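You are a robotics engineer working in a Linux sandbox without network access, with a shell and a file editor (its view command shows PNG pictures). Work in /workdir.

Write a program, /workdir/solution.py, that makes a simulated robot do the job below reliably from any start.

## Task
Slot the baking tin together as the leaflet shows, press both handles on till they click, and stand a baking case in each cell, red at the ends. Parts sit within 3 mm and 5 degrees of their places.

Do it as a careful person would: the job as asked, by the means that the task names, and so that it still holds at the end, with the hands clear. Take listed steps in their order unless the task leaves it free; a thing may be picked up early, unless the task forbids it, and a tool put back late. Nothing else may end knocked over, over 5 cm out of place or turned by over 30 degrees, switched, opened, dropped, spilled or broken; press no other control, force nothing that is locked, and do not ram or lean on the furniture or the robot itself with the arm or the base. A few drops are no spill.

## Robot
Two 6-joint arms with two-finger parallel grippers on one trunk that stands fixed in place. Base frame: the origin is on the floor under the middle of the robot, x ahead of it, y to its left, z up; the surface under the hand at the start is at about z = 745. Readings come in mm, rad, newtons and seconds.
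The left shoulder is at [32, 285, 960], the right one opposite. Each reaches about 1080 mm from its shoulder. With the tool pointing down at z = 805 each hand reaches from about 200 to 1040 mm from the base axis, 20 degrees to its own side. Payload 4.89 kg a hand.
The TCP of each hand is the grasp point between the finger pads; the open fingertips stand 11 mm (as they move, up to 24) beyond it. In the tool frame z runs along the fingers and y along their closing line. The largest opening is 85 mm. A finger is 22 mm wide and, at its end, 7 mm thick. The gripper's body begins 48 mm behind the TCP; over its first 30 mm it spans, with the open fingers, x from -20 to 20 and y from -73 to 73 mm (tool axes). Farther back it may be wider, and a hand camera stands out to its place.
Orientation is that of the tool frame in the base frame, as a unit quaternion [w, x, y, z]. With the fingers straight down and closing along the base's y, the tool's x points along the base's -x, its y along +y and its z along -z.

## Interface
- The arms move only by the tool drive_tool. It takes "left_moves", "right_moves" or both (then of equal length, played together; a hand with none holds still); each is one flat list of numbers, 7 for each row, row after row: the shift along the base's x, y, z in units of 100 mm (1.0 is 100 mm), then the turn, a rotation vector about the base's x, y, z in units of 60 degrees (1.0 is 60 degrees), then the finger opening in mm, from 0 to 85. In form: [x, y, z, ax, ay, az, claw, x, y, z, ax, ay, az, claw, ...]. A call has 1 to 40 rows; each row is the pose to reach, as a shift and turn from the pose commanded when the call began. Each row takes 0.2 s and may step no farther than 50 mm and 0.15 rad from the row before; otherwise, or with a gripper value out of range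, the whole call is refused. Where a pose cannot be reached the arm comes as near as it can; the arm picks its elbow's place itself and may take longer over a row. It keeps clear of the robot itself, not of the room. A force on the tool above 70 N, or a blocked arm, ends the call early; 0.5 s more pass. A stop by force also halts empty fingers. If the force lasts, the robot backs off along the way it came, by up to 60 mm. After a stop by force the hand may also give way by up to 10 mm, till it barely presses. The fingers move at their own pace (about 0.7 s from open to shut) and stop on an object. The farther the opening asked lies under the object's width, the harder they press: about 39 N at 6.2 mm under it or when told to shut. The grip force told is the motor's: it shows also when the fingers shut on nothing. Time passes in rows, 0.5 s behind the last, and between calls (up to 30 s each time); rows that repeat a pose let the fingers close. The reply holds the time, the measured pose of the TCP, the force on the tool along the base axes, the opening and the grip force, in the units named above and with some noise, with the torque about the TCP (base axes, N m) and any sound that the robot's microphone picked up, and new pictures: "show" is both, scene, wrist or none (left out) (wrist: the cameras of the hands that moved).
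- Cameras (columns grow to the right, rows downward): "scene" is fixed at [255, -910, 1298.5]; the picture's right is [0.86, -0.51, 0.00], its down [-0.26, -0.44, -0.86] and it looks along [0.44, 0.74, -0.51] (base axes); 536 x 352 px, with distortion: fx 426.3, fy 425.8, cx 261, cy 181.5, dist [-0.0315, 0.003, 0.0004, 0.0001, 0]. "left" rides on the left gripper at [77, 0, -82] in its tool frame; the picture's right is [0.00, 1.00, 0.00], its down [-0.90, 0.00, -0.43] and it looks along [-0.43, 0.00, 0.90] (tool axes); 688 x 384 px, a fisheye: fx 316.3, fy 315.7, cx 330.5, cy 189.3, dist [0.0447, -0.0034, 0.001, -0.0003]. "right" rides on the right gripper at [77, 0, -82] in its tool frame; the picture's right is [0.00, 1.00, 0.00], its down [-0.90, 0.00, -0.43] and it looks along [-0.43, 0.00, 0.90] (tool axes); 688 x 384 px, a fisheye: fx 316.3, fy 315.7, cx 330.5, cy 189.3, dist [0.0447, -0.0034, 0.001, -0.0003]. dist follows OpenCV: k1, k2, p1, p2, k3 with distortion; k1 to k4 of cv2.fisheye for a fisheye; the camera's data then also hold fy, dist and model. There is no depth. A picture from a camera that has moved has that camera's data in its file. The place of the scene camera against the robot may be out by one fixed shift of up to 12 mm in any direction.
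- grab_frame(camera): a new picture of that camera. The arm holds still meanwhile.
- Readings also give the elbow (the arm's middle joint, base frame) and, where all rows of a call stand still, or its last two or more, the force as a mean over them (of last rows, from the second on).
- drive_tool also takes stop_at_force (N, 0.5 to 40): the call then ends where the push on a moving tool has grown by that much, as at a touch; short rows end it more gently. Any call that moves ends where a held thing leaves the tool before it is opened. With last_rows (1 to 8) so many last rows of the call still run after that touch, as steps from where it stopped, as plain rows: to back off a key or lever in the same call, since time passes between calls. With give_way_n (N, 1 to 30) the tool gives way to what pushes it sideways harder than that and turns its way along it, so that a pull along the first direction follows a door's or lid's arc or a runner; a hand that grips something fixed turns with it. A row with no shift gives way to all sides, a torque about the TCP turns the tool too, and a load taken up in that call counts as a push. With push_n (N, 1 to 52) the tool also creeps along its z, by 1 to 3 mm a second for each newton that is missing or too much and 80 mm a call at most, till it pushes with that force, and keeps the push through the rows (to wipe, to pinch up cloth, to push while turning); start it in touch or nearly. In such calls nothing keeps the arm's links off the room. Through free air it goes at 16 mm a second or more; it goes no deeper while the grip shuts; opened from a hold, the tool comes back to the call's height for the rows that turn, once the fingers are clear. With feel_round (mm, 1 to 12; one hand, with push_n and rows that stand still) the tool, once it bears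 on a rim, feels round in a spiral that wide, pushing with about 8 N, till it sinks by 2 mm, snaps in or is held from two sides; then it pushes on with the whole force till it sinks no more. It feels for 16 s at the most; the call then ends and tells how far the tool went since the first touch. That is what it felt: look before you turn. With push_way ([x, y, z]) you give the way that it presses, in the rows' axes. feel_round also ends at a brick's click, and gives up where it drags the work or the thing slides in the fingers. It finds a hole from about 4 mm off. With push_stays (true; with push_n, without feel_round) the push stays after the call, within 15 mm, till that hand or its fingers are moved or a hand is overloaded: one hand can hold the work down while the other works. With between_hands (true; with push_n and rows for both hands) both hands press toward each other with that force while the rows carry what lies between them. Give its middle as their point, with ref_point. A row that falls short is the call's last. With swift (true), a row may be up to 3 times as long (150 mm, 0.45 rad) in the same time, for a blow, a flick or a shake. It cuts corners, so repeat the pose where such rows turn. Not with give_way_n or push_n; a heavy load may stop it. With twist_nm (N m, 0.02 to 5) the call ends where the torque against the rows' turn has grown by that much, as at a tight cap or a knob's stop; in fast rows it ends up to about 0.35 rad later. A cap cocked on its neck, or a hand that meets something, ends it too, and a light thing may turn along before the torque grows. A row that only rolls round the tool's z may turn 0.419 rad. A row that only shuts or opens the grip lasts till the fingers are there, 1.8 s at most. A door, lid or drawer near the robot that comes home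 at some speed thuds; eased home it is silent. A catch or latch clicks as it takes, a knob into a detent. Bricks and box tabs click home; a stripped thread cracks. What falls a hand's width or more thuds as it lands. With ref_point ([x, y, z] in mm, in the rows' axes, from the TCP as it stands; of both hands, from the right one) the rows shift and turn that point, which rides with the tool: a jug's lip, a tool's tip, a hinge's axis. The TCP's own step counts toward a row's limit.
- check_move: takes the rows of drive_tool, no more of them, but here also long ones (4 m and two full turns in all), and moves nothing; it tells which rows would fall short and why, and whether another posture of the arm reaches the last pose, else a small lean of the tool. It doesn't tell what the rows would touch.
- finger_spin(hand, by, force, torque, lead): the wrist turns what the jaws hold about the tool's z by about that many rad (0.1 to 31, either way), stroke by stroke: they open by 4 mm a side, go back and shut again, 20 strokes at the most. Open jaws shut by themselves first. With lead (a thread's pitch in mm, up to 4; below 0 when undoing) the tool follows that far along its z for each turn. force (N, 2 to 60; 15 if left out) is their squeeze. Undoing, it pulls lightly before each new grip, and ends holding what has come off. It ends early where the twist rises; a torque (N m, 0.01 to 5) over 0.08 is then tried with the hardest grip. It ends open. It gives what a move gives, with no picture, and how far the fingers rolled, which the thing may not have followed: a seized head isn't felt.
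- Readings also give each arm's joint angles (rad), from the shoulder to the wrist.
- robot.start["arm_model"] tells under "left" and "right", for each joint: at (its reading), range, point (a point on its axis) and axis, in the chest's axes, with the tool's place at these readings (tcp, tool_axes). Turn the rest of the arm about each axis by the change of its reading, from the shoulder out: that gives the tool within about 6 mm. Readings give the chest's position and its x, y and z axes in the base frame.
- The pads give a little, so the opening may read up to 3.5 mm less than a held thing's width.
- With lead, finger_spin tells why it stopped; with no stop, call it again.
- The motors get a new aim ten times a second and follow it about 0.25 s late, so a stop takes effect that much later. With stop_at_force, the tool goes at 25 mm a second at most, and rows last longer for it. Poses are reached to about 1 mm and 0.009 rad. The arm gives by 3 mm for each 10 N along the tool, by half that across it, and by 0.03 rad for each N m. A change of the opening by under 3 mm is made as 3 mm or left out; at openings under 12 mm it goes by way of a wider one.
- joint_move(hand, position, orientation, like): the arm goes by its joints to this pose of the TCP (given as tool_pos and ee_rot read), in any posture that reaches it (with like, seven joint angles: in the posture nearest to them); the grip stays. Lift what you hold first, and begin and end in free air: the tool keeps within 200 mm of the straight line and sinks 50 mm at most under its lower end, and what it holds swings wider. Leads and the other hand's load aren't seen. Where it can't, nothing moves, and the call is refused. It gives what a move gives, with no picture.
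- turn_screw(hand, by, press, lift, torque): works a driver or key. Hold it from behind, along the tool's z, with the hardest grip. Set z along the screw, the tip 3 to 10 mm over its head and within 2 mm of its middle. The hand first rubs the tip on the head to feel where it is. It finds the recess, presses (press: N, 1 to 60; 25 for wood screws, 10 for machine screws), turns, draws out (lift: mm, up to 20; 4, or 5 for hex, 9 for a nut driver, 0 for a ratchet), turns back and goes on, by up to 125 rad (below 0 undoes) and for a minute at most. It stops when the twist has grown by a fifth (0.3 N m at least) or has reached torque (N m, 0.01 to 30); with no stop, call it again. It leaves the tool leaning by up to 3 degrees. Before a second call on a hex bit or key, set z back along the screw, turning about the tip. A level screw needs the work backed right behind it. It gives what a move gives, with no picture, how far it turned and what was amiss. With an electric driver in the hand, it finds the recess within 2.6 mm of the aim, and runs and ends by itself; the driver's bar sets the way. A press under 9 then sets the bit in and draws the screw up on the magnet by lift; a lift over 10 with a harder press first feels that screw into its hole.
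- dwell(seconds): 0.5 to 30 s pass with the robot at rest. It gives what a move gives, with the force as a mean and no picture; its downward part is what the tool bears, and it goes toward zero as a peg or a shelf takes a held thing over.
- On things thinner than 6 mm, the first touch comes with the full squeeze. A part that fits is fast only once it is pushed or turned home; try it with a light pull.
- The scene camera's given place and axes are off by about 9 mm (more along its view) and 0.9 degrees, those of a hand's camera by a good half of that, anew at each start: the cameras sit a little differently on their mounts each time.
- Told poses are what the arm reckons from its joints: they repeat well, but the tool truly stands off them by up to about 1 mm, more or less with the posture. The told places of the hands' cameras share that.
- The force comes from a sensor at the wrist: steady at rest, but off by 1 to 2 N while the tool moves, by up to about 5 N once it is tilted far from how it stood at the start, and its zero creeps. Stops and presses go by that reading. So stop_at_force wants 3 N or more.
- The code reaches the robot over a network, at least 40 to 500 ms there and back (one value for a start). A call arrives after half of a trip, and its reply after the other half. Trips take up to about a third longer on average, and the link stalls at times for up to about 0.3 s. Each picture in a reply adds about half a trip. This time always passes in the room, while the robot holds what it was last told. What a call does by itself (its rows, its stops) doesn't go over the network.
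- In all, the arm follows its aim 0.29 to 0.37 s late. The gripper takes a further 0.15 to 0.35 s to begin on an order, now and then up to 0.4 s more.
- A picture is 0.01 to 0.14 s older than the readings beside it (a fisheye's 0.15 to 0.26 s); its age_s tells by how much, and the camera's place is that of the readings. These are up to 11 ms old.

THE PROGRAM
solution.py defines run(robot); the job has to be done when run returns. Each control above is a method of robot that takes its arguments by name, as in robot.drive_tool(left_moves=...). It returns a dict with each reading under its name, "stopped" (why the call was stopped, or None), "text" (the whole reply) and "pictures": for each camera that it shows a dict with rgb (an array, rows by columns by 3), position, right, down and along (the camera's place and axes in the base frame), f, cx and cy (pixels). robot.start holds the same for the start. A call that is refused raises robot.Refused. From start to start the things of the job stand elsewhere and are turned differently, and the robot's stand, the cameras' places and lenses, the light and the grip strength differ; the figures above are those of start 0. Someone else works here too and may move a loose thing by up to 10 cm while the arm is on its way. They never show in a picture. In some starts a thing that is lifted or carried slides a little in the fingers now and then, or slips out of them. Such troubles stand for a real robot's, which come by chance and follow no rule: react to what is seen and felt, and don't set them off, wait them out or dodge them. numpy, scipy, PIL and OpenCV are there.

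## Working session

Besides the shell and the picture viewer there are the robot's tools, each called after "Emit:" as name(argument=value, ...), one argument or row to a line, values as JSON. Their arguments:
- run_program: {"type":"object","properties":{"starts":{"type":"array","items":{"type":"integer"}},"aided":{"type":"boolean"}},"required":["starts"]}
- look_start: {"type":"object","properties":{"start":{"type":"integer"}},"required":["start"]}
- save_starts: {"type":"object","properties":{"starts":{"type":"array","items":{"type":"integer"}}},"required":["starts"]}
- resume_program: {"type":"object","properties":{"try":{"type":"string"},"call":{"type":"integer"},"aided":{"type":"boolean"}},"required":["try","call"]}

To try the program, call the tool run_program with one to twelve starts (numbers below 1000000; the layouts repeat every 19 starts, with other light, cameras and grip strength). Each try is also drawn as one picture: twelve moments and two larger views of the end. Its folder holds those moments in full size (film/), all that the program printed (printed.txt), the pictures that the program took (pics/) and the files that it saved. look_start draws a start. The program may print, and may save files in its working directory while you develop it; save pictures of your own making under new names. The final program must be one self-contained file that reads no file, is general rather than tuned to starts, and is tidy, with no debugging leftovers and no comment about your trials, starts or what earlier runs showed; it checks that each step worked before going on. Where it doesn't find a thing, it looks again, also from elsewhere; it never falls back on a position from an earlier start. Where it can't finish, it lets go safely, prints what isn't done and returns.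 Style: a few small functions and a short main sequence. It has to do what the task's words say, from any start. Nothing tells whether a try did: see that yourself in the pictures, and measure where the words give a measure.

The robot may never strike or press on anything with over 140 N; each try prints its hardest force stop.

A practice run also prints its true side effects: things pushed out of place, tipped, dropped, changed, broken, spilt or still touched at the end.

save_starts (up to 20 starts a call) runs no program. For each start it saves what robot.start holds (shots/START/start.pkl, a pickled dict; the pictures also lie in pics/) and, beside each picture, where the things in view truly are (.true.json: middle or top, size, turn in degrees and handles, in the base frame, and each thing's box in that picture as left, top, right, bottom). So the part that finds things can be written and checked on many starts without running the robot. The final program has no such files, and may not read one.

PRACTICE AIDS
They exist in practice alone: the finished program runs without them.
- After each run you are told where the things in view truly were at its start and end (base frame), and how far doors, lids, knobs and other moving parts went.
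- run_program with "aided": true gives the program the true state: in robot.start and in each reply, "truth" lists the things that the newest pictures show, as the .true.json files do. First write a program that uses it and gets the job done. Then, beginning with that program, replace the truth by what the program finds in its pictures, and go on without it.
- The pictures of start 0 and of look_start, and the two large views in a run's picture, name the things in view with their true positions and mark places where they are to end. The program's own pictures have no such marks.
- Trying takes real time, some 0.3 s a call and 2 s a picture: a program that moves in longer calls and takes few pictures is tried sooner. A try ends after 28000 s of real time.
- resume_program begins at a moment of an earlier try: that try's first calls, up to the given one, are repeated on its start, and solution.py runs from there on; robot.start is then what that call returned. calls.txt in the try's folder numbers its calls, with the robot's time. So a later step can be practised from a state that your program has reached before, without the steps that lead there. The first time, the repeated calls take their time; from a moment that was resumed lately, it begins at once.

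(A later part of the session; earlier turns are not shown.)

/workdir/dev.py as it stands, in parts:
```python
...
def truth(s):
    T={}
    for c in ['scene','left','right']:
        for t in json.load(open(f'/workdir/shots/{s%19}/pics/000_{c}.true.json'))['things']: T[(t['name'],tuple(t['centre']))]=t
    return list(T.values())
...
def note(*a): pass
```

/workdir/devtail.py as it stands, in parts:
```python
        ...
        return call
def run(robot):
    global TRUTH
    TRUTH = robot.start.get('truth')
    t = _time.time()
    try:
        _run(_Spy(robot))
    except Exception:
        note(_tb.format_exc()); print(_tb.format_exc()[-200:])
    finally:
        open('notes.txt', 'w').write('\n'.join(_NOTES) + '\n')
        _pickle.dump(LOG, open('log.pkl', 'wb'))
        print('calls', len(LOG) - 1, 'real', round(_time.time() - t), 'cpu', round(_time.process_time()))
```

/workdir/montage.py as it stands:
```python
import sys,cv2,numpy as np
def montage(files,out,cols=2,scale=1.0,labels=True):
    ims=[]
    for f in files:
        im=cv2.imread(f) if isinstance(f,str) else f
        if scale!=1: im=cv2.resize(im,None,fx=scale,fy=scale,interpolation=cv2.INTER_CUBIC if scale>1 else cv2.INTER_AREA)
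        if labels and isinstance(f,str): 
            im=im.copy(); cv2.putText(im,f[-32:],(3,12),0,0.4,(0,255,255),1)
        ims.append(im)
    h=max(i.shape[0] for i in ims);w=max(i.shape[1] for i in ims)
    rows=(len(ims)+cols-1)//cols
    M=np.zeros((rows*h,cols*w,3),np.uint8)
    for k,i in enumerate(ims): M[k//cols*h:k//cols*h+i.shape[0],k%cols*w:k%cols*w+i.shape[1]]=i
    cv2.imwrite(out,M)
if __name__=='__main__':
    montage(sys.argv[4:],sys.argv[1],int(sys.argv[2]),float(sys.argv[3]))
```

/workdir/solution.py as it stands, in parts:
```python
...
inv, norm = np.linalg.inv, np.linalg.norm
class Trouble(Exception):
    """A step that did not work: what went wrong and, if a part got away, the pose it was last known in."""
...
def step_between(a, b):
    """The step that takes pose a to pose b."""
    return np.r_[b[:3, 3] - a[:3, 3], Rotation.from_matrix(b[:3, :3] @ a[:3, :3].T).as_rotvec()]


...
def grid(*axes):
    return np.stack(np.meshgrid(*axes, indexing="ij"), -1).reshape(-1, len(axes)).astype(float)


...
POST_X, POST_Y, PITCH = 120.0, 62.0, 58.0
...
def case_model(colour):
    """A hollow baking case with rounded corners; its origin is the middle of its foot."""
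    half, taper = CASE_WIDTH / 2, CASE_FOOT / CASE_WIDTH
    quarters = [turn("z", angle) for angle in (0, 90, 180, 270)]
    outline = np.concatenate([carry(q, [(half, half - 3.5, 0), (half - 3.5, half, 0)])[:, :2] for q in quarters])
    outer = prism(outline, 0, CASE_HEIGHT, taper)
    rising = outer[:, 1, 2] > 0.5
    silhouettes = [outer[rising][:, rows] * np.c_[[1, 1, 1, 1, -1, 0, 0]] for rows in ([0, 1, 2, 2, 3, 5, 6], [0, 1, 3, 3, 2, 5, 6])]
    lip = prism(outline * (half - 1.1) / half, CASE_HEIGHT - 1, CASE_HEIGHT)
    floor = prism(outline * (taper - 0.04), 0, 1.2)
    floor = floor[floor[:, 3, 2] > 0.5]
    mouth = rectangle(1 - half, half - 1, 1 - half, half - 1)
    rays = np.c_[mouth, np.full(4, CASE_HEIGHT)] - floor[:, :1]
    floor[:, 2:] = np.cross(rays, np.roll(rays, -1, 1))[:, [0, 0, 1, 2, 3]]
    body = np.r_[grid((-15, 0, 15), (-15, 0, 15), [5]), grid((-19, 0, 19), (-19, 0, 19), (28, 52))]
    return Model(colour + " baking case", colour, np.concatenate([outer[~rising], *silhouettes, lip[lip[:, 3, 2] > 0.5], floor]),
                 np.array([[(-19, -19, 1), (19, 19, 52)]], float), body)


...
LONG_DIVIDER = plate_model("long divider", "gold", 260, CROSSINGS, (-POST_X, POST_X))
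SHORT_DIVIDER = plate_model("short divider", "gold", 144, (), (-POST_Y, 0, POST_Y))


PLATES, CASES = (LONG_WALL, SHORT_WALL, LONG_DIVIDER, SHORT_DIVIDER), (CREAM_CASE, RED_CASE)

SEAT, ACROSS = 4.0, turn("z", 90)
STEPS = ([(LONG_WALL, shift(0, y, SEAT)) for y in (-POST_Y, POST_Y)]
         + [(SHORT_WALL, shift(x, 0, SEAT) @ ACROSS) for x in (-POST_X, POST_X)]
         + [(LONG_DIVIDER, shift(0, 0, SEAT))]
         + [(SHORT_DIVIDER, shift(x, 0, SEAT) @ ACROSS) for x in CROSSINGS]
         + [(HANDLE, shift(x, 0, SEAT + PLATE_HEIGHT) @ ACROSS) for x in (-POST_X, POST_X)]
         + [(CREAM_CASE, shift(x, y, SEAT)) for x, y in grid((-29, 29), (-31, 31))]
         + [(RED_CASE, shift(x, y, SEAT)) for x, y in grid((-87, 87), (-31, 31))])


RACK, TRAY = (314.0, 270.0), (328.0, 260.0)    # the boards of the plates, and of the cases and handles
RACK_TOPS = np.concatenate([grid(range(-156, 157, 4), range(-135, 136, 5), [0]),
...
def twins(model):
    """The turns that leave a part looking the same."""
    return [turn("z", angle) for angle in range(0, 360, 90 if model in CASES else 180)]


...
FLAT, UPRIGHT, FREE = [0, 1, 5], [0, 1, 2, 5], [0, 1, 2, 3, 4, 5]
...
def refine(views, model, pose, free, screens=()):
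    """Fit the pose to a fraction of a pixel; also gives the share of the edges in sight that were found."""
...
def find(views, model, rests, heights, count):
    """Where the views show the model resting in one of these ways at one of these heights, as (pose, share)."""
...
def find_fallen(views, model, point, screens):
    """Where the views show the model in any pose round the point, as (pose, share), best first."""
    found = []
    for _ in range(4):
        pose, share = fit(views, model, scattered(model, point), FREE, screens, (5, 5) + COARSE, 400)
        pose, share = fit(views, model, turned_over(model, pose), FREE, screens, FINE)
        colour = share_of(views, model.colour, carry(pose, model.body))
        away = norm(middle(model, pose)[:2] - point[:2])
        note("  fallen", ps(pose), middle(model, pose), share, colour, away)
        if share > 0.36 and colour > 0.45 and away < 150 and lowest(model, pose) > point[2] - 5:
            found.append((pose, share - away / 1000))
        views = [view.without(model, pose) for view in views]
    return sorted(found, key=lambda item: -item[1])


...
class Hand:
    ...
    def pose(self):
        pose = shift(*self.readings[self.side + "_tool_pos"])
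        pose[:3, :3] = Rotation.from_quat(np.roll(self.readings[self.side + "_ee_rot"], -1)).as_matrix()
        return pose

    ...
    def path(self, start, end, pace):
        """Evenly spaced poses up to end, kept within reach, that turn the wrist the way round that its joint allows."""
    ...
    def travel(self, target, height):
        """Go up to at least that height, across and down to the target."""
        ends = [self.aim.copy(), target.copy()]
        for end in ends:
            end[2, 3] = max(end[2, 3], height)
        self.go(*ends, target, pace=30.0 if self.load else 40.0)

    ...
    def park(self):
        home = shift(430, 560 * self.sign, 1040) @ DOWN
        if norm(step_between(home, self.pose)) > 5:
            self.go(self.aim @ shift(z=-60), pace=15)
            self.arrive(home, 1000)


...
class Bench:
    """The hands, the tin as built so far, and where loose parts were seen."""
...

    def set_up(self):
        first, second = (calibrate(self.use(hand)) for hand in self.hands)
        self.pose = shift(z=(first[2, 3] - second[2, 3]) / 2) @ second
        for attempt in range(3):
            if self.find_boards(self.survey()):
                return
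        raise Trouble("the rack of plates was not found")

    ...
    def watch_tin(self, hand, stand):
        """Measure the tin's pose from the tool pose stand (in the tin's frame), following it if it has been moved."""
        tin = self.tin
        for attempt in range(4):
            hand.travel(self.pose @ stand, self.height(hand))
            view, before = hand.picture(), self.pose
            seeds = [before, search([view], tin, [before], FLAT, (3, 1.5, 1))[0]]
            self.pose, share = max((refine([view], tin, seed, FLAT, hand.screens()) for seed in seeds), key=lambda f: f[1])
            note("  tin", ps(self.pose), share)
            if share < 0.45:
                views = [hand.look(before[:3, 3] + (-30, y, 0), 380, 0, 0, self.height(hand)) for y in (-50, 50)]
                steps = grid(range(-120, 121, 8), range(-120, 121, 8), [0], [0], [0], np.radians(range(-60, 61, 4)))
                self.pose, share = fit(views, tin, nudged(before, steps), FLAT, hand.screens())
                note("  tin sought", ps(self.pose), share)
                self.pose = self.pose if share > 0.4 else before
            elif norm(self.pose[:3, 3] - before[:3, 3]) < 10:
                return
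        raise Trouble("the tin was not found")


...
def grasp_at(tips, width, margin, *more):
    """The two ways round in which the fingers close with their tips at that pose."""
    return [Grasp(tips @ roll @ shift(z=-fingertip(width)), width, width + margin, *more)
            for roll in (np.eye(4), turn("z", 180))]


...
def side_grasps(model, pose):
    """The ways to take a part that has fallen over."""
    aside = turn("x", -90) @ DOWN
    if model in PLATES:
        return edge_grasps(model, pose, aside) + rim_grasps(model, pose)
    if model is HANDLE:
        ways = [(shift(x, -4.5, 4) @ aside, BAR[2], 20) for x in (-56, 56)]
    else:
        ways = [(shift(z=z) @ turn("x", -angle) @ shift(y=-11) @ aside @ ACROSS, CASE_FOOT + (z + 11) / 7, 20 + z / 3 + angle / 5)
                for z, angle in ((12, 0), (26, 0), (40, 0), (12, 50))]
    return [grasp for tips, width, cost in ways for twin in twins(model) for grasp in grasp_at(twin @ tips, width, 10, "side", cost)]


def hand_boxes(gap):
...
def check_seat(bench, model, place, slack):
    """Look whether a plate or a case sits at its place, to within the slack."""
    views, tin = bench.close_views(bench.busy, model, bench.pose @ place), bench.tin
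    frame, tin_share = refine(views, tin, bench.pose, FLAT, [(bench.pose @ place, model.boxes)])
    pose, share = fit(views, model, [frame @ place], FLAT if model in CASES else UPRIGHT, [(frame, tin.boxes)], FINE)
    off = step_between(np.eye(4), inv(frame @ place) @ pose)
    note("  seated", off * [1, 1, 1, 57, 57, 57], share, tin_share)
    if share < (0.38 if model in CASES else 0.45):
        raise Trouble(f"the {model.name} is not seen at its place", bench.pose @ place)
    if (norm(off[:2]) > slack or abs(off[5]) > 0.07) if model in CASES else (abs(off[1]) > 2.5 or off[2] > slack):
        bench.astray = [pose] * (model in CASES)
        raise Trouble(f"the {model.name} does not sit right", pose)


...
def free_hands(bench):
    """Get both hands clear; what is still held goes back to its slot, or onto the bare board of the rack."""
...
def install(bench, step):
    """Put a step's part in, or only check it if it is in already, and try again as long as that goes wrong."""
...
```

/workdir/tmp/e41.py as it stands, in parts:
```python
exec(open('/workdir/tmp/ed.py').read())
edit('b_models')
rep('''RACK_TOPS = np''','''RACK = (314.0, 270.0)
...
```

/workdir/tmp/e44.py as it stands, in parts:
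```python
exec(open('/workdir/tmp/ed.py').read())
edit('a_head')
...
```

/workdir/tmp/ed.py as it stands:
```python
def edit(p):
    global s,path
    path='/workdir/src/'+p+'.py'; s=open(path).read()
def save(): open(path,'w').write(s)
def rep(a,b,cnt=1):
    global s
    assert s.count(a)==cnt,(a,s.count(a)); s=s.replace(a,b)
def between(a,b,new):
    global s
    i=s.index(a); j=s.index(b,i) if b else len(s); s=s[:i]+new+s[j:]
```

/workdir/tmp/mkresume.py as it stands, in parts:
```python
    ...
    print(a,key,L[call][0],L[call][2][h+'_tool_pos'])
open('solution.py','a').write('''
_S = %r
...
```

```bash
cd /workdir; python3 - <<'P'
exec(open('/workdir/tmp/ed.py').read())
edit('f_task')
rep('''    frame, tin_share = refine(views, tin, bench.pose, FLAT, [(bench.pose @ place, model.boxes)])
''','''    frame, _ = refine(views, tin, bench.pose, FLAT, [(bench.pose @ place, model.boxes)])
''')
rep('''share, tin_share)''','''share, _)''')
between('''def run(robot):''',None,'''def finish(bench):
    """Let go of everything, move both hands away and tell how the job stands."""
    for attempt in range(3):
        with suppress(Trouble):
            free_hands(bench)
            bench.busy.park()
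            break
    missing = [model.name for step, (model, _) in enumerate(STEPS) if step not in bench.built]
    print("Not done: " + ", ".join(missing) if missing else "The tin is assembled and filled.")


def run(robot):
    bench = Bench(robot)
    try:
        bench.set_up()
        for step in range(len(STEPS)):
            install(bench, step)
        for step, (model, _) in enumerate(STEPS):
            if model in CASES:
                install(bench, step)    # a case may have been nudged when its neighbour went in
    except (Trouble, Hopeless) as trouble:
        print(trouble.args[0])
    finally:
        finish(bench)
''')
save()
P
cat > build.sh <<'E'
#!/bin/bash
# build.sh [final]
cd /workdir
python3 - "$1" <<'P'
import glob,sys,re
s="\n\n".join(open(f).read().rstrip("\n")+"\n" for f in sorted(glob.glob("src/*.py")))
if sys.argv[1]!="final": s+=open("devtail.py").read()
else: s=re.sub(r"^ *note\(.*\n","",s,flags=re.M)
open("solution.py","w").write(s); compile(s,"solution.py","exec"); print(len(s.splitlines()),"lines")
P
E
./build.sh final; grep -n "note\|ps(" solution.py | grep -v "grasps(\|steps(\|tips(" ; awk 'length>130{print FILENAME": "FNR": "length}' solution.py; python3 -m pyflakes solution.py 2>&1 | head; python3 - <<'P'
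import ast,re
s=open('/workdir/solution.py').read(); t=ast.parse(s)
names=[n.name for n in ast.walk(t) if isinstance(n,(ast.FunctionDef,ast.ClassDef))]+[x.id for n in t.body if isinstance(n,ast.Assign) for g in n.targets for x in ast.walk(g) if isinstance(x,ast.Name)]
print('unused',[n for n in names if len(re.findall(r'\b'+n+r'\b',s))<2])
print('long',[(n.name,n.end_lineno-n.lineno+1) for n in ast.walk(t) if isinstance(n,ast.FunctionDef) and n.end_lineno-n.lineno>19])
for f in ast.walk(t):
    if isinstance(f,ast.FunctionDef):
        st={x.id for x in ast.walk(f) if isinstance(x,ast.Name) and isinstance(x.ctx,ast.Store)}|{a.arg for a in f.args.args}; ld={x.id for x in ast.walk(f) if isinstance(x,ast.Name) and isinstance(x.ctx,ast.Load)}
        if st-ld-{'_','self'}: print(f.name,st-ld-{'_','self'})
P
```

```text
1387 lines
solution.py: 180: 133
solution.py: 1070: 133
python3.13: No module named pyflakes
unused ['run']
long [('edge_offsets', 26), ('calibrate', 22), ('drive', 21)]
calibrate {'attempt'}
finish {'attempt'}
set_up {'attempt'}
watch_tin {'attempt'}
```

```bash
cd /workdir; python3 - <<'P'
exec(open('/workdir/tmp/ed.py').read())
edit('b_models')
rep('''    silhouettes = [outer[rising][:, rows] * np.c_[[1, 1, 1, 1, -1, 0, 0]] for rows in ([0, 1, 2, 2, 3, 5, 6], [0, 1, 3, 3, 2, 5, 6])]
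''','''    silhouettes = [outer[rising][:, rows] * np.c_[[1, 1, 1, 1, -1, 0, 0]]
                   for rows in ([0, 1, 2, 2, 3, 5, 6], [0, 1, 3, 3, 2, 5, 6])]
''')
rep('''(-POST_Y, 0, POST_Y))


PLATES''','''(-POST_Y, 0, POST_Y))
PLATES''')
rep('''SEAT, ACROSS = 4.0''','''# The leaflet's steps: each part and its place in the tin's frame.
SEAT, ACROSS = 4.0''')
rep('''grid((-87, 87), (-31, 31))])


RACK''','''grid((-87, 87), (-31, 31))])

RACK''')
save()
edit('f_task')
rep('''    return [grasp for tips, width, cost in ways for twin in twins(model) for grasp in grasp_at(twin @ tips, width, 10, "side", cost)]
''','''    return [grasp for tips, width, cost in ways for twin in twins(model)
            for grasp in grasp_at(twin @ tips, width, 10, "side", cost)]
''')
rep('''    for attempt in range(3):
        with suppress''','''    for _ in range(3):
        with suppress''')
save()
edit('e_bench')
rep('''    for attempt in range(3):
        found = find(''','''    for _ in range(3):
        found = find(''')
rep('''        for attempt in range(3):
            if self.find_boards''','''        for _ in range(3):
            if self.find_boards''')
rep('''        for attempt in range(4):
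            hand.travel(self.pose @ stand''','''        for _ in range(4):
            hand.travel(self.pose @ stand''')
rep('''    def set_up(self):
''','''    def set_up(self):
        """Calibrate both cameras on the tin's base, then find the boards and what stands on them."""
''')
save()
P
cat > tmp/hook_force3.py <<'E'

# ---- DEV: practise recovery by opening the fingers somewhere along a carry (plates only, on some layouts)
_watch = Bench.watch_tin
_DROP = {}
def _watch_tin(self, hand, stand):
    if not _DROP:
        _DROP['rng'] = np.random.default_rng(int(abs(hand.robot.start['right_tool_pos'][0] * 10 + hand.robot.start['pictures']['left']['f'] * 1000)) + SALT)
        plain = not any(norm(self.pose[:2, 3] - c) < 5 for c in FORCED)
        _DROP['steps'] = set() if plain else set(range(8))
        if not plain: del STEPS[8:]
        note('FORCED STEPS', sorted(_DROP['steps']))
    step = len(self.built)
    if step in _DROP['steps']:
        _DROP['steps'].discard(step)
        rows = hand.path(hand.aim, self.pose @ stand, 30)
        cut = int((0.04 + 1.1 * _DROP['rng'].random() ** 1.7) * len(rows))
        rows = (rows + rows[-1:] * 12)[:cut + 3]
        vals = [float(v) for i, p in enumerate(rows) for v in (*(step_between(hand.aim, p) / np.repeat((100, np.pi / 3), 3)), hand.claw if i < cut else hand.gap + 8)]
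        hand.readings.update(hand.robot.drive_tool(**{hand.side + '_moves': vals[:280]}))
        hand.aim, hand.load = hand.pose, None
        raise Trouble('FORCED drop', hand.pose @ hand.held)
    _watch(self, hand, stand)
Bench.watch_tin = _watch_tin
_install = install
def install(bench, step):
    if step < len(STEPS): _install(bench, step)
E
./build.sh; cat tmp/hook_force3.py >> solution.py; echo "SALT = 1; FORCED = [(667, -9), (563, -4)]" >> solution.py; python3 - <<'P'
exec(open('/workdir/dev.py').read())
for s in range(19): print(s,[t['centre'] for t in truth(s) if t['name']=='tin base'][:1],end='; ')
P
rm -rf tmp/src_019; cp -r src tmp/src_019
```

```text
1442 lines
0 [[687.0, -166.0, 773.0]]; 1 [[563.0, -4.0, 773.0]]; 2 [[608.0, -116.0, 773.0]]; 3 [[483.0, 40.0, 773.0]]; 4 [[667.0, -9.0, 773.0]]; 5 [[502.0, -61.0, 773.0]]; 6 [[579.0, -4.0, 773.0]]; 7 [[525.0, 9.0, 773.0]]; 8 [[616.0, 1.0, 773.0]]; 9 [[565.0, -4.0, 773.0]]; 10 [[588.0, -76.0, 773.0]]; 11 [[469.0, -104.0, 773.0]]; 12 [[635.0, 47.0, 773.0]]; 13 [[700.0, -60.0, 773.0]]; 14 [[685.0, -115.0, 773.0]]; 15 [[712.0, 36.0, 773.0]]; 16 [[601.0, -12.0, 773.0]]; 17 [[533.0, -7.0, 773.0]]; 18 [[596.0, -101.0, 773.0]]; 
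```

Emit:
run_program(
  starts=[23,20,38,40,41,43,45,46,48,49,51,53],
  aided=true,
)

```text
start 23: the program ran to its end; ended at 1890 s after 469 calls; force stops 0; side effects: none; picture: runs/019_start23/film.png
truly, at the start (base frame, mm): tin base middle [667.0, -9.0, 773.0], turned -100.0 degrees; long tin wall middle [694.0, 295.0, 777.0], turned -90.0 degrees; long tin wall middle [772.0, 295.0, 777.0], turned -90.0 degrees; short tin wall middle [499.0, 295.0, 777.0], turned -90.0 degrees; short tin wall middle [577.0, 295.0, 777.0], turned -90.0 degrees; long divider middle [733.0, 295.0, 777.0], turned -90.0 degrees; short divider middle [538.0, 295.0, 777.0], turned -90.0 degrees; short divider middle [616.0, 295.0, 777.0], turned -90.0 degrees; short divider middle [655.0, 295.0, 777.0], turned -90.0 degrees; red baking case middle [507.0, -165.0, 780.0], turned -113.0 degrees; red baking case middle [600.0, -300.0, 783.0], turned 125.0 degrees; cream baking case middle [495.0, -311.0, 783.0], turned 110.0 degrees; cream baking case middle [593.0, -220.0, 783.0], turned -93.0 degrees; cream baking case middle [593.0, -390.0, 783.0], turned -90.0 degrees; cream baking case middle [677.0, -235.0, 783.0], turned -87.0 degrees; red baking case middle [515.0, -390.0, 783.0], turned -93.0 degrees
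truly, at the end (base frame, mm): tin base middle [665.0, -17.0, 773.0], turned -98.0 degrees; long tin wall middle [604.0, -8.0, 771.0], turned -98.0 degrees; long tin wall middle [727.0, -25.0, 771.0], turned 82.0 degrees; short tin wall middle [217.0, 48.0, 47.0], turned 53.0 degrees; short tin wall middle [683.0, 102.0, 771.0], turned 172.0 degrees; long divider middle [733.0, 294.0, 777.0], turned -89.0 degrees; short divider middle [538.0, 293.0, 777.0], turned -90.0 degrees; short divider middle [616.0, 293.0, 777.0], turned -90.0 degrees; short divider middle [653.0, 294.0, 777.0], turned -90.0 degrees; red baking case middle [507.0, -165.0, 780.0], turned -113.0 degrees; red baking case middle [600.0, -300.0, 783.0], turned 125.0 degrees; cream baking case middle [495.0, -311.0, 783.0], turned 110.0 degrees; cream baking case middle [593.0, -220.0, 783.0], turned -93.0 degrees; cream baking case middle [593.0, -390.0, 783.0], turned -90.0 degrees; cream baking case middle [677.0, -235.0, 783.0], turned -87.0 degrees; red baking case middle [515.0, -390.0, 783.0], turned -93.0 degrees
FORCED drop
FORCED drop
FORCED drop
the fingers missed the short wall
FORCED drop
the fingers missed the short wall
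the short wall is no longer there
the short wall had to be slid clear
the short wall is no longer there
the short wall is no longer there
the fingers missed the short wall
the fingers missed the short wall
no short wall was found
Not done: short wall, long divider, short divider, short divider, short divider
calls 469 real 3942 cpu 733

start 20: the simulator could not run this start; take another

start 38: the program ran to its end; ended at 1787 s after 694 calls; force stops 0; side effects: none; picture: runs/019_start38/film.png
truly, at the start (base frame, mm): tin base middle [687.0, -166.0, 773.0], turned -92.0 degrees; long tin wall middle [743.0, 145.0, 777.0], turned -90.0 degrees; long tin wall middle [821.0, 145.0, 777.0], turned -90.0 degrees; short tin wall middle [548.0, 145.0, 777.0], turned -90.0 degrees; short tin wall middle [626.0, 145.0, 777.0], turned -90.0 degrees; long divider middle [782.0, 145.0, 777.0], turned -90.0 degrees; short divider middle [587.0, 145.0, 777.0], turned -90.0 degrees; short divider middle [665.0, 145.0, 777.0], turned -90.0 degrees; short divider middle [704.0, 145.0, 777.0], turned -90.0 degrees; red baking case middle [554.0, -354.0, 783.0], turned 13.0 degrees; red baking case middle [653.0, -460.0, 783.0], turned 74.0 degrees; cream baking case middle [566.0, -470.0, 783.0], turned -85.0 degrees; cream baking case middle [641.0, -383.0, 783.0], turned -91.0 degrees; cream baking case middle [647.0, -553.0, 783.0], turned -88.0 degrees; cream baking case middle [713.0, -374.0, 783.0], turned -161.0 degrees; red baking case middle [569.0, -555.0, 783.0], turned -91.0 degrees
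truly, at the end (base frame, mm): tin base middle [687.0, -166.0, 773.0], turned -92.0 degrees; long tin wall middle [625.0, -164.0, 771.0], turned 88.0 degrees; long tin wall middle [749.0, -167.0, 771.0], turned -92.0 degrees; short tin wall middle [683.0, -285.0, 771.0], turned 178.0 degrees; short tin wall middle [691.0, -45.0, 771.0], turned 178.0 degrees; long divider middle [687.0, -165.0, 771.0], turned -92.0 degrees; short divider middle [685.0, -223.0, 771.0], turned 178.0 degrees; short divider middle [689.0, -107.0, 771.0], turned 179.0 degrees; short divider middle [686.0, -165.0, 771.0], turned 178.0 degrees; red baking case middle [652.0, -251.0, 777.0], turned 88.0 degrees; red baking case middle [658.0, -77.0, 777.0], turned 178.0 degrees; cream baking case middle [654.0, -194.0, 777.0], turned -1.0 degrees; cream baking case middle [719.0, -138.0, 777.0], turned -2.0 degrees; cream baking case middle [718.0, -195.0, 777.0], turned -2.0 degrees; cream baking case middle [656.0, -136.0, 777.0], turned -91.0 degrees; red baking case middle [721.0, -79.0, 777.0], turned -3.0 degrees
the left hand cannot reach [ 749. -170.  868.]
the left hand cannot reach [ 749. -169.  868.]
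the left hand cannot reach [ 749. -169.  868.]
the left hand cannot reach [ 749. -169.  868.]
the left hand cannot reach [ 749. -170.  868.]
the left hand cannot reach [ 749. -169.  868.]
the left hand cannot reach [ 683. -285.  848.]
The tin is assembled and filled.
calls 694 real 3435 cpu 224

start 40: the program ran to its end; ended at 1291 s after 525 calls; force stops 0; side effects: none; picture: runs/019_start40/film.png
truly, at the start (base frame, mm): tin base middle [608.0, -116.0, 773.0], turned -37.0 degrees; long tin wall middle [693.0, 195.0, 777.0], turned -90.0 degrees; long tin wall middle [771.0, 195.0, 777.0], turned -90.0 degrees; short tin wall middle [498.0, 195.0, 777.0], turned -90.0 degrees; short tin wall middle [576.0, 195.0, 777.0], turned -90.0 degrees; long divider middle [732.0, 195.0, 777.0], turned -90.0 degrees; short divider middle [537.0, 195.0, 777.0], turned -90.0 degrees; short divider middle [615.0, 195.0, 777.0], turned -90.0 degrees; short divider middle [654.0, 195.0, 777.0], turned -90.0 degrees; red baking case middle [482.0, -332.0, 783.0], turned -124.0 degrees; red baking case middle [642.0, -411.0, 783.0], turned -180.0 degrees; cream baking case middle [523.0, -417.0, 783.0], turned -86.0 degrees; cream baking case middle [584.0, -336.0, 783.0], turned -175.0 degrees; cream baking case middle [615.0, -506.0, 783.0], turned 149.0 degrees; cream baking case middle [684.0, -343.0, 783.0], turned -86.0 degrees; red baking case middle [526.0, -502.0, 783.0], turned -92.0 degrees
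truly, at the end (base frame, mm): tin base middle [608.0, -116.0, 773.0], turned -37.0 degrees; long tin wall middle [645.0, -67.0, 771.0], turned 143.0 degrees; long tin wall middle [571.0, -166.0, 771.0], turned 143.0 degrees; short tin wall middle [512.0, -44.0, 771.0], turned 53.0 degrees; short tin wall middle [704.0, -188.0, 771.0], turned -127.0 degrees; long divider middle [608.0, -116.0, 771.0], turned -37.0 degrees; short divider middle [562.0, -82.0, 771.0], turned -127.0 degrees; short divider middle [608.0, -116.0, 771.0], turned 53.0 degrees; short divider middle [655.0, -151.0, 771.0], turned 53.0 degrees; red baking case middle [558.0, -39.0, 777.0], turned -127.0 degrees; red baking case middle [697.0, -144.0, 777.0], turned 143.0 degrees; cream baking case middle [651.0, -109.0, 777.0], turned -127.0 degrees; cream baking case middle [566.0, -125.0, 777.0], turned 143.0 degrees; cream baking case middle [613.0, -160.0, 777.0], turned 144.0 degrees; cream baking case middle [604.0, -74.0, 777.0], turned -126.0 degrees; red baking case middle [658.0, -194.0, 777.0], turned -126.0 degrees
the cream baking case does not sit right
The tin is assembled and filled.
calls 525 real 2595 cpu 231

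start 41: the simulator could not run this start; take another

start 43: the simulator could not run this start; take another

start 45: the program did not end by itself; ended at 137 s after 64 calls; force stops 0; side effects: none; picture: runs/019_start45/film.png
truly, at the start (base frame, mm): tin base middle [525.0, 9.0, 773.0], turned 171.0 degrees; long tin wall middle [594.0, 305.0, 777.0], turned -95.0 degrees; long tin wall middle [672.0, 299.0, 777.0], turned -95.0 degrees; short tin wall middle [399.0, 321.0, 777.0], turned -95.0 degrees; short tin wall middle [477.0, 315.0, 777.0], turned -95.0 degrees; long divider middle [633.0, 302.0, 777.0], turned -95.0 degrees; short divider middle [438.0, 318.0, 777.0], turned -95.0 degrees; short divider middle [516.0, 311.0, 777.0], turned -95.0 degrees; short divider middle [555.0, 308.0, 777.0], turned -95.0 degrees; red baking case middle [365.0, -187.0, 781.0], turned -52.0 degrees; red baking case middle [544.0, -289.0, 783.0], turned -17.0 degrees; cream baking case middle [391.0, -277.0, 783.0], turned -153.0 degrees; cream baking case middle [508.0, -162.0, 779.0], turned 171.0 degrees; cream baking case middle [498.0, -410.0, 783.0], turned -55.0 degrees; cream baking case middle [589.0, -208.0, 783.0], turned 57.0 degrees; red baking case middle [394.0, -386.0, 783.0], turned -140.0 degrees
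truly, at the end (base frame, mm): tin base middle [525.0, 9.0, 773.0], turned 171.0 degrees; long tin wall middle [594.0, 305.0, 777.0], turned -95.0 degrees; long tin wall middle [672.0, 299.0, 777.0], turned -95.0 degrees; short tin wall middle [399.0, 321.0, 777.0], turned -95.0 degrees; short tin wall middle [477.0, 315.0, 777.0], turned -95.0 degrees; long divider middle [633.0, 302.0, 777.0], turned -95.0 degrees; short divider middle [438.0, 318.0, 777.0], turned -95.0 degrees; short divider middle [516.0, 311.0, 777.0], turned -95.0 degrees; short divider middle [555.0, 308.0, 777.0], turned -95.0 degrees; red baking case middle [365.0, -187.0, 781.0], turned -52.0 degrees; red baking case middle [544.0, -289.0, 783.0], turned -17.0 degrees; cream baking case middle [391.0, -277.0, 783.0], turned -153.0 degrees; cream baking case middle [508.0, -162.0, 779.0], turned 171.0 degrees; cream baking case middle [498.0, -410.0, 783.0], turned -55.0 degrees; cream baking case middle [589.0, -208.0, 783.0], turned 57.0 degrees; red baking case middle [394.0, -386.0, 783.0], turned -140.0 degrees

start 46: the simulator could not run this start; take another

start 48: the program ran to its end; ended at 1283 s after 434 calls; force stops 0; side effects: none; picture: runs/019_start48/film.png
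truly, at the start (base frame, mm): tin base middle [588.0, -76.0, 773.0], turned 19.0 degrees; long tin wall middle [643.0, 195.0, 777.0], turned -90.0 degrees; long tin wall middle [721.0, 195.0, 777.0], turned -90.0 degrees; short tin wall middle [448.0, 195.0, 777.0], turned -90.0 degrees; short tin wall middle [526.0, 195.0, 777.0], turned -90.0 degrees; long divider middle [682.0, 195.0, 777.0], turned -90.0 degrees; short divider middle [487.0, 195.0, 777.0], turned -90.0 degrees; short divider middle [565.0, 195.0, 777.0], turned -90.0 degrees; short divider middle [604.0, 195.0, 777.0], turned -90.0 degrees; red baking case middle [439.0, -321.0, 783.0], turned -150.0 degrees; red baking case middle [543.0, -405.0, 783.0], turned -90.0 degrees; cream baking case middle [465.0, -405.0, 783.0], turned -87.0 degrees; cream baking case middle [524.0, -292.0, 783.0], turned -146.0 degrees; cream baking case middle [531.0, -483.0, 783.0], turned 101.0 degrees; cream baking case middle [623.0, -314.0, 783.0], turned -57.0 degrees; red baking case middle [465.0, -490.0, 783.0], turned -93.0 degrees
truly, at the end (base frame, mm): tin base middle [588.0, -76.0, 773.0], turned 19.0 degrees; long tin wall middle [608.0, -135.0, 771.0], turned 19.0 degrees; long tin wall middle [568.0, -18.0, 771.0], turned 19.0 degrees; short tin wall middle [702.0, -38.0, 771.0], turned -71.0 degrees; short tin wall middle [475.0, -115.0, 771.0], turned -71.0 degrees; long divider middle [588.0, -76.0, 771.0], turned 19.0 degrees; short divider middle [588.0, -76.0, 771.0], turned -71.0 degrees; short divider middle [643.0, -58.0, 771.0], turned -71.0 degrees; short divider middle [533.0, -95.0, 771.0], turned -71.0 degrees; red baking case middle [439.0, -321.0, 783.0], turned -150.0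 degrees; red baking case middle [543.0, -405.0, 783.0], turned -90.0 degrees; cream baking case middle [465.0, -405.0, 783.0], turned -87.0 degrees; cream baking case middle [524.0, -292.0, 783.0], turned -146.0 degrees; cream baking case middle [531.0, -483.0, 783.0], turned 101.0 degrees; cream baking case middle [623.0, -314.0, 783.0], turned -57.0 degrees; red baking case middle [465.0, -490.0, 783.0], turned -93.0 degrees
the fingers missed the handle
something is in the way of the fingers at the handle
something is in the way of the fingers at the handle
something is in the way of the fingers at the handle
something is in the way of the fingers at the handle
something is in the way of the fingers at the handle
something is in the way of the fingers at the handle
something is in the way of the fingers at the handle
something is in the way of the fingers at the handle
something is in the way of the fingers at the handle
something is in the way of the fingers at the handle
something is in the way of the fingers at the handle
the handle could not be put in
Not done: handle, handle, cream baking case, cream baking case, cream baking case, cream baking case, red baking case, red baking case, red baking case, red baking case
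calls 434 real 2347 cpu 245

start 49: the program ran to its end; ended at 1263 s after 521 calls; force stops 0; side effects: none; picture: runs/019_start49/film.png
truly, at the start (base frame, mm): tin base middle [469.0, -104.0, 773.0], turned 3.0 degrees; long tin wall middle [544.0, 195.0, 777.0], turned -90.0 degrees; long tin wall middle [622.0, 195.0, 777.0], turned -90.0 degrees; short tin wall middle [349.0, 195.0, 777.0], turned -90.0 degrees; short tin wall middle [427.0, 195.0, 777.0], turned -90.0 degrees; long divider middle [583.0, 195.0, 777.0], turned -90.0 degrees; short divider middle [388.0, 195.0, 777.0], turned -90.0 degrees; short divider middle [466.0, 195.0, 777.0], turned -90.0 degrees; short divider middle [505.0, 195.0, 777.0], turned -90.0 degrees; red baking case middle [331.0, -261.0, 779.0], turned -8.0 degrees; red baking case middle [417.0, -399.0, 783.0], turned 54.0 degrees; cream baking case middle [335.0, -415.0, 783.0], turned -131.0 degrees; cream baking case middle [443.0, -320.0, 783.0], turned -93.0 degrees; cream baking case middle [431.0, -502.0, 783.0], turned -91.0 degrees; cream baking case middle [527.0, -263.0, 779.0], turned -68.0 degrees; red baking case middle [336.0, -490.0, 783.0], turned -6.0 degrees
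truly, at the end (base frame, mm): tin base middle [469.0, -104.0, 773.0], turned 3.0 degrees; long tin wall middle [473.0, -166.0, 771.0], turned 3.0 degrees; long tin wall middle [466.0, -43.0, 771.0], turned 3.0 degrees; short tin wall middle [350.0, -112.0, 771.0], turned -87.0 degrees; short tin wall middle [589.0, -98.0, 771.0], turned -87.0 degrees; long divider middle [469.0, -104.0, 771.0], turned 3.0 degrees; short divider middle [527.0, -101.0, 771.0], turned -87.0 degrees; short divider middle [469.0, -104.0, 771.0], turned -87.0 degrees; short divider middle [412.0, -107.0, 771.0], turned -87.0 degrees; red baking case middle [559.0, -132.0, 777.0], turned 3.0 degrees; red baking case middle [381.0, -78.0, 777.0], turned 94.0 degrees; cream baking case middle [439.0, -75.0, 777.0], turned -86.0 degrees; cream baking case middle [442.0, -137.0, 777.0], turned -87.0 degrees; cream baking case middle [500.0, -134.0, 777.0], turned -87.0 degrees; cream baking case middle [496.0, -71.0, 777.0], turned -87.0 degrees; red baking case middle [385.0, -141.0, 777.0], turned 3.0 degrees
the fingers missed the handle
The tin is assembled and filled.
calls 521 real 2620 cpu 267

start 51: the simulator could not run this start; take another

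start 53: the simulator could not run this start; take another
```

```bash
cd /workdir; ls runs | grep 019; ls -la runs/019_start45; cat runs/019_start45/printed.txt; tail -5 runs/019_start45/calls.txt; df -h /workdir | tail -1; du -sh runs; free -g
```

```text
019_start20
019_start23
019_start38
019_start40
019_start41
019_start43
019_start45
019_start46
019_start48
019_start49
019_start51
019_start53
total 1724
drwxr-xr-x  4 agent agent    4096 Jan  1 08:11 .
drwxr-xr-x 86 agent agent    4096 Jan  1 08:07 ..
-rw-r--r--  1 agent agent    1353 Jan  1  1970 calls.txt
drwxr-xr-x  2 agent agent    4096 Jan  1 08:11 film
-rw-r--r--  1 agent agent 1665393 Jan  1  1970 film.png
drwxr-xr-x  2 agent agent    4096 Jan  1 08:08 pics
-rw-r--r--  1 agent agent       0 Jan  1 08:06 printed.txt
-rw-r--r--  1 agent agent   74634 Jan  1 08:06 solution.py
60 131.2 s grab_frame
61 133.8 s drive_tool
62 133.9 s grab_frame
63 136.6 s drive_tool
64 136.7 s grab_frame
/dev/vda        252G   12G   70G  14% /
9.7G	runs
               total        used        free      shared  buff/cache   available
Mem:               3           0           3           0           0           3
Swap:              0           0           0
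```

```bash
cd /workdir; awk '/^ *[0-9]+ handle/{f=1} f' runs/019_start48/notes.txt | head -70
```

```text
244 handle [-120.    0.   48.] 685.4
266   seen red baking case (543.3 -405.3 754.2 y0.0 l0.0) 0.71
266   seen red baking case (439.1 -321.4 755.8 y119.5 l1.7) 0.73
266   seen cream baking case (531.4 -483.5 755.2 y-168.9 l1.2) 0.68
266   seen cream baking case (465.4 -405.0 756.8 y-176.2 l1.4) 0.66
266   seen red baking case (465.0 -491.2 753.1 y-94.4 l0.9) 0.67
266   seen handle (670.9 -504.8 754.1 y0.1 l0.0) 0.73
266   seen red baking case (774.7 -368.0 765.0 y85.8 l84.7) 0.79
266   seen cream baking case (524.2 -292.3 754.4 y-146.7 l1.4) 0.65
266   seen handle (671.0 -449.8 755.2 y-179.8 l0.0) 0.68
266   seen cream baking case (623.9 -314.8 754.4 y122.0 l2.2) 0.58
270   close handle (671.0 -504.9 754.6 y0.1 l0.0) 0.65
270   close handle (670.7 -449.9 754.5 y0.1 l0.0) 0.7
270   cost 0.0 right 11.16
272   pick (671.0 -504.9 754.7 y0.1 l0.0) again (670.3 -505.0 754.7 y0.1 l0.0) 0.62 top [-0.    0.   32.63] 0
276   grip 0.23 0.0 27.8 [-0.9, -0.9, 0.6]
277 TROUBLE the fingers missed the handle [ 670.5 -505.   787.4]
277 handle [-120.    0.   48.] 799.9
286   trail (647.3 -474.3 756.6 y0.0 l0.0) 0.51
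286   fallen (671.0 -449.9 753.7 y-179.9 l2.3) [ 670.95 -449.7   757.65] 0.67 0.93 55.33
286   fallen (634.5 -474.4 756.6 y0.0 l0.1) [ 634.54 -474.36  760.55] 0.62 0.94 47.1
286   fallen (672.8 -451.8 760.9 y-0.1 l6.9) [ 673.05 -452.26  764.83] 0.1 0.93 52.84
286   fallen (637.7 -467.1 758.4 y-179.8 l11.4) [ 637.63 -467.92  762.3 ] 0.13 0.75 49.43
286   cost 126.68 right -5.09
288   pick (634.5 -474.4 754.7 y0.0 l0.0) again (634.4 -474.3 754.7 y-0.0 l0.0) 0.68 top [-0.    0.   32.63] 0
291 TROUBLE something is in the way of the fingers at the handle [ 634.6 -474.9  797.2]
291 handle [-120.    0.   48.] 869.0
300   trail (656.2 -474.0 755.8 y-0.0 l0.0) 0.45
300   trail (633.9 -474.0 755.4 y0.0 l0.0) 0.66
300   cost 160.58 right -5.76
302   pick (633.9 -474.0 754.7 y0.0 l0.0) again (634.5 -474.6 754.7 y0.0 l0.0) 0.67 top [-0.    0.   32.63] 0
305 TROUBLE something is in the way of the fingers at the handle [ 634.9 -474.5  797.6]
305 handle [-120.    0.   48.] 910.9
314   trail (634.3 -474.2 755.4 y-0.1 l0.0) 0.67
314   cost 189.49 right -5.58
316   pick (634.3 -474.2 754.7 y-0.1 l0.0) again (634.4 -474.3 754.7 y-0.1 l0.0) 0.62 top [-0.    0.   32.63] 0
319 TROUBLE something is in the way of the fingers at the handle [ 634.4 -474.3  797.3]
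319 handle [-120.    0.   48.] 950.6
328   trail (633.9 -474.2 755.7 y-0.1 l0.0) 0.71
328   cost 219.37 right -5.56
330   pick (633.9 -474.2 754.7 y-0.1 l0.0) again (634.4 -474.4 754.7 y0.0 l0.0) 0.62 top [-0.    0.   32.63] 0
333 TROUBLE something is in the way of the fingers at the handle [ 634.4 -474.7  797.5]
333 handle [-120.    0.   48.] 990.8
342   trail (634.1 -474.2 755.3 y-0.0 l0.0) 0.69
342   cost 249.22 right -5.54
344   pick (634.1 -474.2 754.7 y-0.0 l0.0) again (634.4 -474.1 754.7 y0.0 l0.0) 0.65 top [-0.    0.   32.63] 0
347 TROUBLE something is in the way of the fingers at the handle [ 634.6 -474.3  797.3]
347 handle [-120.    0.   48.] 1030.9
356   trail (634.0 -474.0 755.9 y-0.0 l0.0) 0.69
356   cost 279.88 right -5.65
358   pick (634.0 -474.0 754.7 y-0.0 l0.0) again (634.4 -474.2 754.7 y-0.0 l0.0) 0.63 top [ 0.   -0.   32.63] 0
361 TROUBLE something is in the way of the fingers at the handle [ 634.4 -474.3  797.3]
361 handle [-120.    0.   48.] 1071.1
370   trail (634.1 -474.2 755.7 y-0.1 l0.0) 0.7
370   cost 309.69 right -5.61
372   pick (634.1 -474.2 754.7 y-0.1 l0.0) again (634.3 -474.4 754.7 y-0.0 l0.0) 0.67 top [-0.    0.   32.63] 0
375 TROUBLE something is in the way of the fingers at the handle [ 634.  -474.8  797.5]
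375 handle [-120.    0.   48.] 1110.8
384   trail (633.6 -474.0 756.3 y-0.2 l0.0) 0.65
384   cost 337.85 right -5.31
386   pick (633.6 -474.0 754.7 y-0.2 l0.0) again (634.4 -474.1 754.7 y-0.0 l0.0) 0.62 top [ 0.   -0.   32.63] 0
389 TROUBLE something is in the way of the fingers at the handle [ 634.3 -474.5  797.5]
389 handle [-120.    0.   48.] 1151.5
398   trail (633.8 -474.1 756.4 y-0.1 l0.0) 0.66
398   cost 367.46 right -5.24
400   pick (633.8 -474.1 754.7 y-0.1 l0.0) again (634.1 -474.3 754.7 y-0.0 l0.0) 0.67 top [ 0.   -0.   32.63] 0
403 TROUBLE something is in the way of the fingers at the handle [ 633.9 -474.2  797.4]
403 handle [-120.    0.   48.] 1191.3
412   trail (633.7 -474.2 756.1 y-0.1 l0.0) 0.7
412   cost 399.07 right -5.51
```

```bash
cd /workdir; sed -n 1,110p runs/019_start38/notes.txt | grep -v "seen"
```

```text
 20 calibrated left (687.3 -165.6 745.4 y88.3 l0.0) 0.16 [0.72 0.73 0.67 0.73]
 40 calibrated right (687.5 -165.2 745.3 y-91.7 l0.0) 0.12 [0.74 0.7  0.7  0.71]
 64 rack (684.0 144.0 755.3 y0.4 l0.0) ['(690.0 -471.0 755.3 y1.5 l0.0)'] 16
 64 long wall [  0. -62.   4.] 135.1
 70   close long wall (743.7 144.9 755.5 y-89.8 l0.0) 0.76
 70   cost 4.49 left 12.69
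 72   pick (743.7 144.9 755.3 y-89.8 l0.0) again (743.8 145.0 755.3 y-89.9 l0.0) 0.8 top [-0.    0.   47.95] -90
 76   grip 0.5 2.7 28.3 [-0.5, 0.5, 1.2]
 77 FORCED STEPS []
 79   tin (687.1 -165.5 745.3 y-91.6 l0.0) 0.79
 81   dipped 0.34 [0.3, 0.1, -1.2]
 82   level [-0.2, 0.4, -1.3] [-0.06, -0.03, 0.02]
 83   lowered 0.12 [0.32 0.26 0.1 ] [-0.2, -0.1, -0.5]
 84   let go 16.8 0.1
 89   seated [ 0.6  -0.03 -0.38  0.    0.    0.01] 0.79 0.76
 89 long wall [ 0. 62.  4.] 204.6
 93   close long wall (822.0 145.4 755.4 y90.2 l0.0) 0.75
 93   cost 86.36 left 12.62
 95   pick (822.0 145.4 755.3 y90.2 l0.0) again (821.6 145.5 755.3 y90.1 l0.0) 0.74 top [-0.    0.   47.95] -90
 99   grip 0.19 2.7 27.8 [-0.1, 0.0, 0.0]
102   tin (687.4 -165.8 745.3 y-91.7 l0.0) 0.75
104 TROUBLE the left hand cannot reach [ 749. -170.  868.] [ 733.6 -159.6  868.4]
104 long wall [ 0. 62.  4.] 242.3
108   let go 16.8 0.0
117   trail (822.4 145.9 755.3 y90.2 l0.1) 0.75
117   cost 91.07 left 12.44
119   pick (822.4 145.9 755.3 y90.2 l0.0) again (822.1 145.3 755.3 y90.1 l0.0) 0.72 top [-0.    0.   47.95] -90
123   grip 0.61 2.7 28.8 [-0.4, -0.4, 0.0]
126   tin (687.1 -165.7 745.3 y-91.7 l0.0) 0.74
128 TROUBLE the left hand cannot reach [ 749. -169.  868.] [ 734.1 -159.8  867.7]
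128 long wall [ 0. 62.  4.] 310.3
132   let go 16.8 0.1
141   trail (821.2 146.8 756.3 y90.1 l0.0) 0.69
141   cost 89.17 left 12.97
143   pick (821.2 146.8 755.3 y90.1 l0.0) again (820.8 146.7 755.3 y90.2 l0.0) 0.73 top [-0.    0.   47.95] -90
147   grip 0.3 2.7 29.0 [0.5, 0.7, 0.3]
150   tin (687.2 -165.5 745.3 y-91.7 l0.0) 0.74
152 TROUBLE the left hand cannot reach [ 749. -169.  868.] [ 733.5 -159.7  867.9]
152 long wall [ 0. 62.  4.] 378.2
156   let go 16.8 0.1
165   trail (821.5 147.2 756.2 y90.1 l0.3) 0.66
165   cost 88.58 left 13.24
167   pick (821.5 147.2 755.3 y90.1 l0.0) again (821.7 146.9 755.3 y90.2 l0.0) 0.72 top [-0.    0.   47.95] -90
171   grip 0.46 2.7 28.2 [0.8, -0.5, 0.2]
174   tin (687.4 -165.8 745.3 y-91.7 l0.0) 0.76
176 TROUBLE the left hand cannot reach [ 749. -169.  868.] [ 734.1 -158.9  868.5]
176 long wall [ 0. 62.  4.] 447.7
180   let go 16.8 0.1
189   trail (822.4 147.3 755.5 y90.3 l0.1) 0.74
189   cost 92.31 left 12.68
191   pick (822.4 147.3 755.3 y90.3 l0.0) again (822.4 146.5 755.3 y90.2 l0.0) 0.72 top [ 0.   -0.   47.95] -90
195   grip 0.78 2.7 28.2 [-0.3, -0.3, 0.5]
198   tin (687.4 -165.5 745.3 y-91.7 l0.0) 0.75
200 TROUBLE the left hand cannot reach [ 749. -170.  868.] [ 734.6 -159.6  868.7]
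200 long wall [ 0. 62.  4.] 518.1
204   let go 16.8 0.0
213   trail (827.3 148.6 754.5 y90.4 l3.9) 0.67
213   cost 94.55 left 10.68
215   pick (827.3 148.6 754.5 y90.4 l3.9) again (827.3 148.4 754.5 y89.9 l3.9) 0.57 top [-0.    0.   47.95] -90
219   grip 0.61 3.2 28.3 [-3.1, -0.8, 0.2]
222   tin (687.2 -165.7 745.3 y-91.6 l0.0) 0.75
224 TROUBLE the left hand cannot reach [ 749. -169.  868.] [ 734.2 -159.7  867.6]
224 long wall [ 0. 62.  4.] 587.1
228   let go 16.8 0.0
237   trail (825.3 150.8 756.3 y89.9 l0.1) 0.71
237   cost 88.34 left 13.39
239   pick (825.3 150.8 755.3 y89.9 l0.0) again (825.4 150.5 755.3 y90.0 l0.0) 0.78 top [-0.    0.   47.95] 90
243   grip 0.59 2.7 28.2 [-1.1, 0.5, 0.8]
246   tin (687.2 -165.7 745.3 y-91.7 l0.0) 0.75
248   dipped 0.76 [0.6, -0.2, -0.4]
249   level [-0.1, -0.9, -1.0] [-0.09, -0.04, 0.01]
250   lowered -0.16 [ 0.37  0.38 -0.2 ] [0.4, -0.3, 0.2]
251   let go 16.8 0.1
256   seated [-0.25 -0.23 -0.3   0.    0.   -0.01] 0.77 0.75
256 short wall [-120.    0.    4.] 680.8
260   close short wall (630.3 145.7 755.4 y89.9 l0.0) 0.7
260   cost 4.49 left 9.5
262   pick (630.3 145.7 755.3 y89.9 l0.0) again (630.6 146.0 755.3 y89.9 l0.0) 0.67 top [-0.    0.   47.95] 90
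266   grip 0.38 2.7 27.9 [-0.5, 0.5, 0.3]
269   tin (687.4 -165.3 745.3 y-91.5 l0.0) 0.75
271   dipped 0.51 [-0.8, 0.2, -0.6]
273   level [0.1, 0.1, -0.2] [-0.11, -0.02, 0.0]
274   lowered 0.15 [ 0.59 -0.21  0.1 ] [0.2, 0.7, 0.8]
275   let go 16.8 0.1
280   seated [-0.26  0.42 -1.25  0.    0.   -0.04] 0.7 0.71
280 short wall [120.   0.   4.] 745.1
286   close short wall (552.5 145.9 755.3 y-90.1 l0.0) 0.7
286   cost 4.5 right 9.81
288   pick (552.5 145.9 755.3 y-90.1 l0.0) again (552.5 146.0 755.3 y-90.2 l0.0) 0.72 top [-0.    0.   47.95] 90
292   grip 0.73 2.7 28.5 [0.5, -0.5, -0.4]
295   tin (687.1 -165.2 745.3 y-91.8 l0.0) 0.81
297   dipped 0.52 [1.1, -0.2, 1.1]
299   level [2.3, -0.2, 0.7] [0.0, 0.15, 0.01]
```

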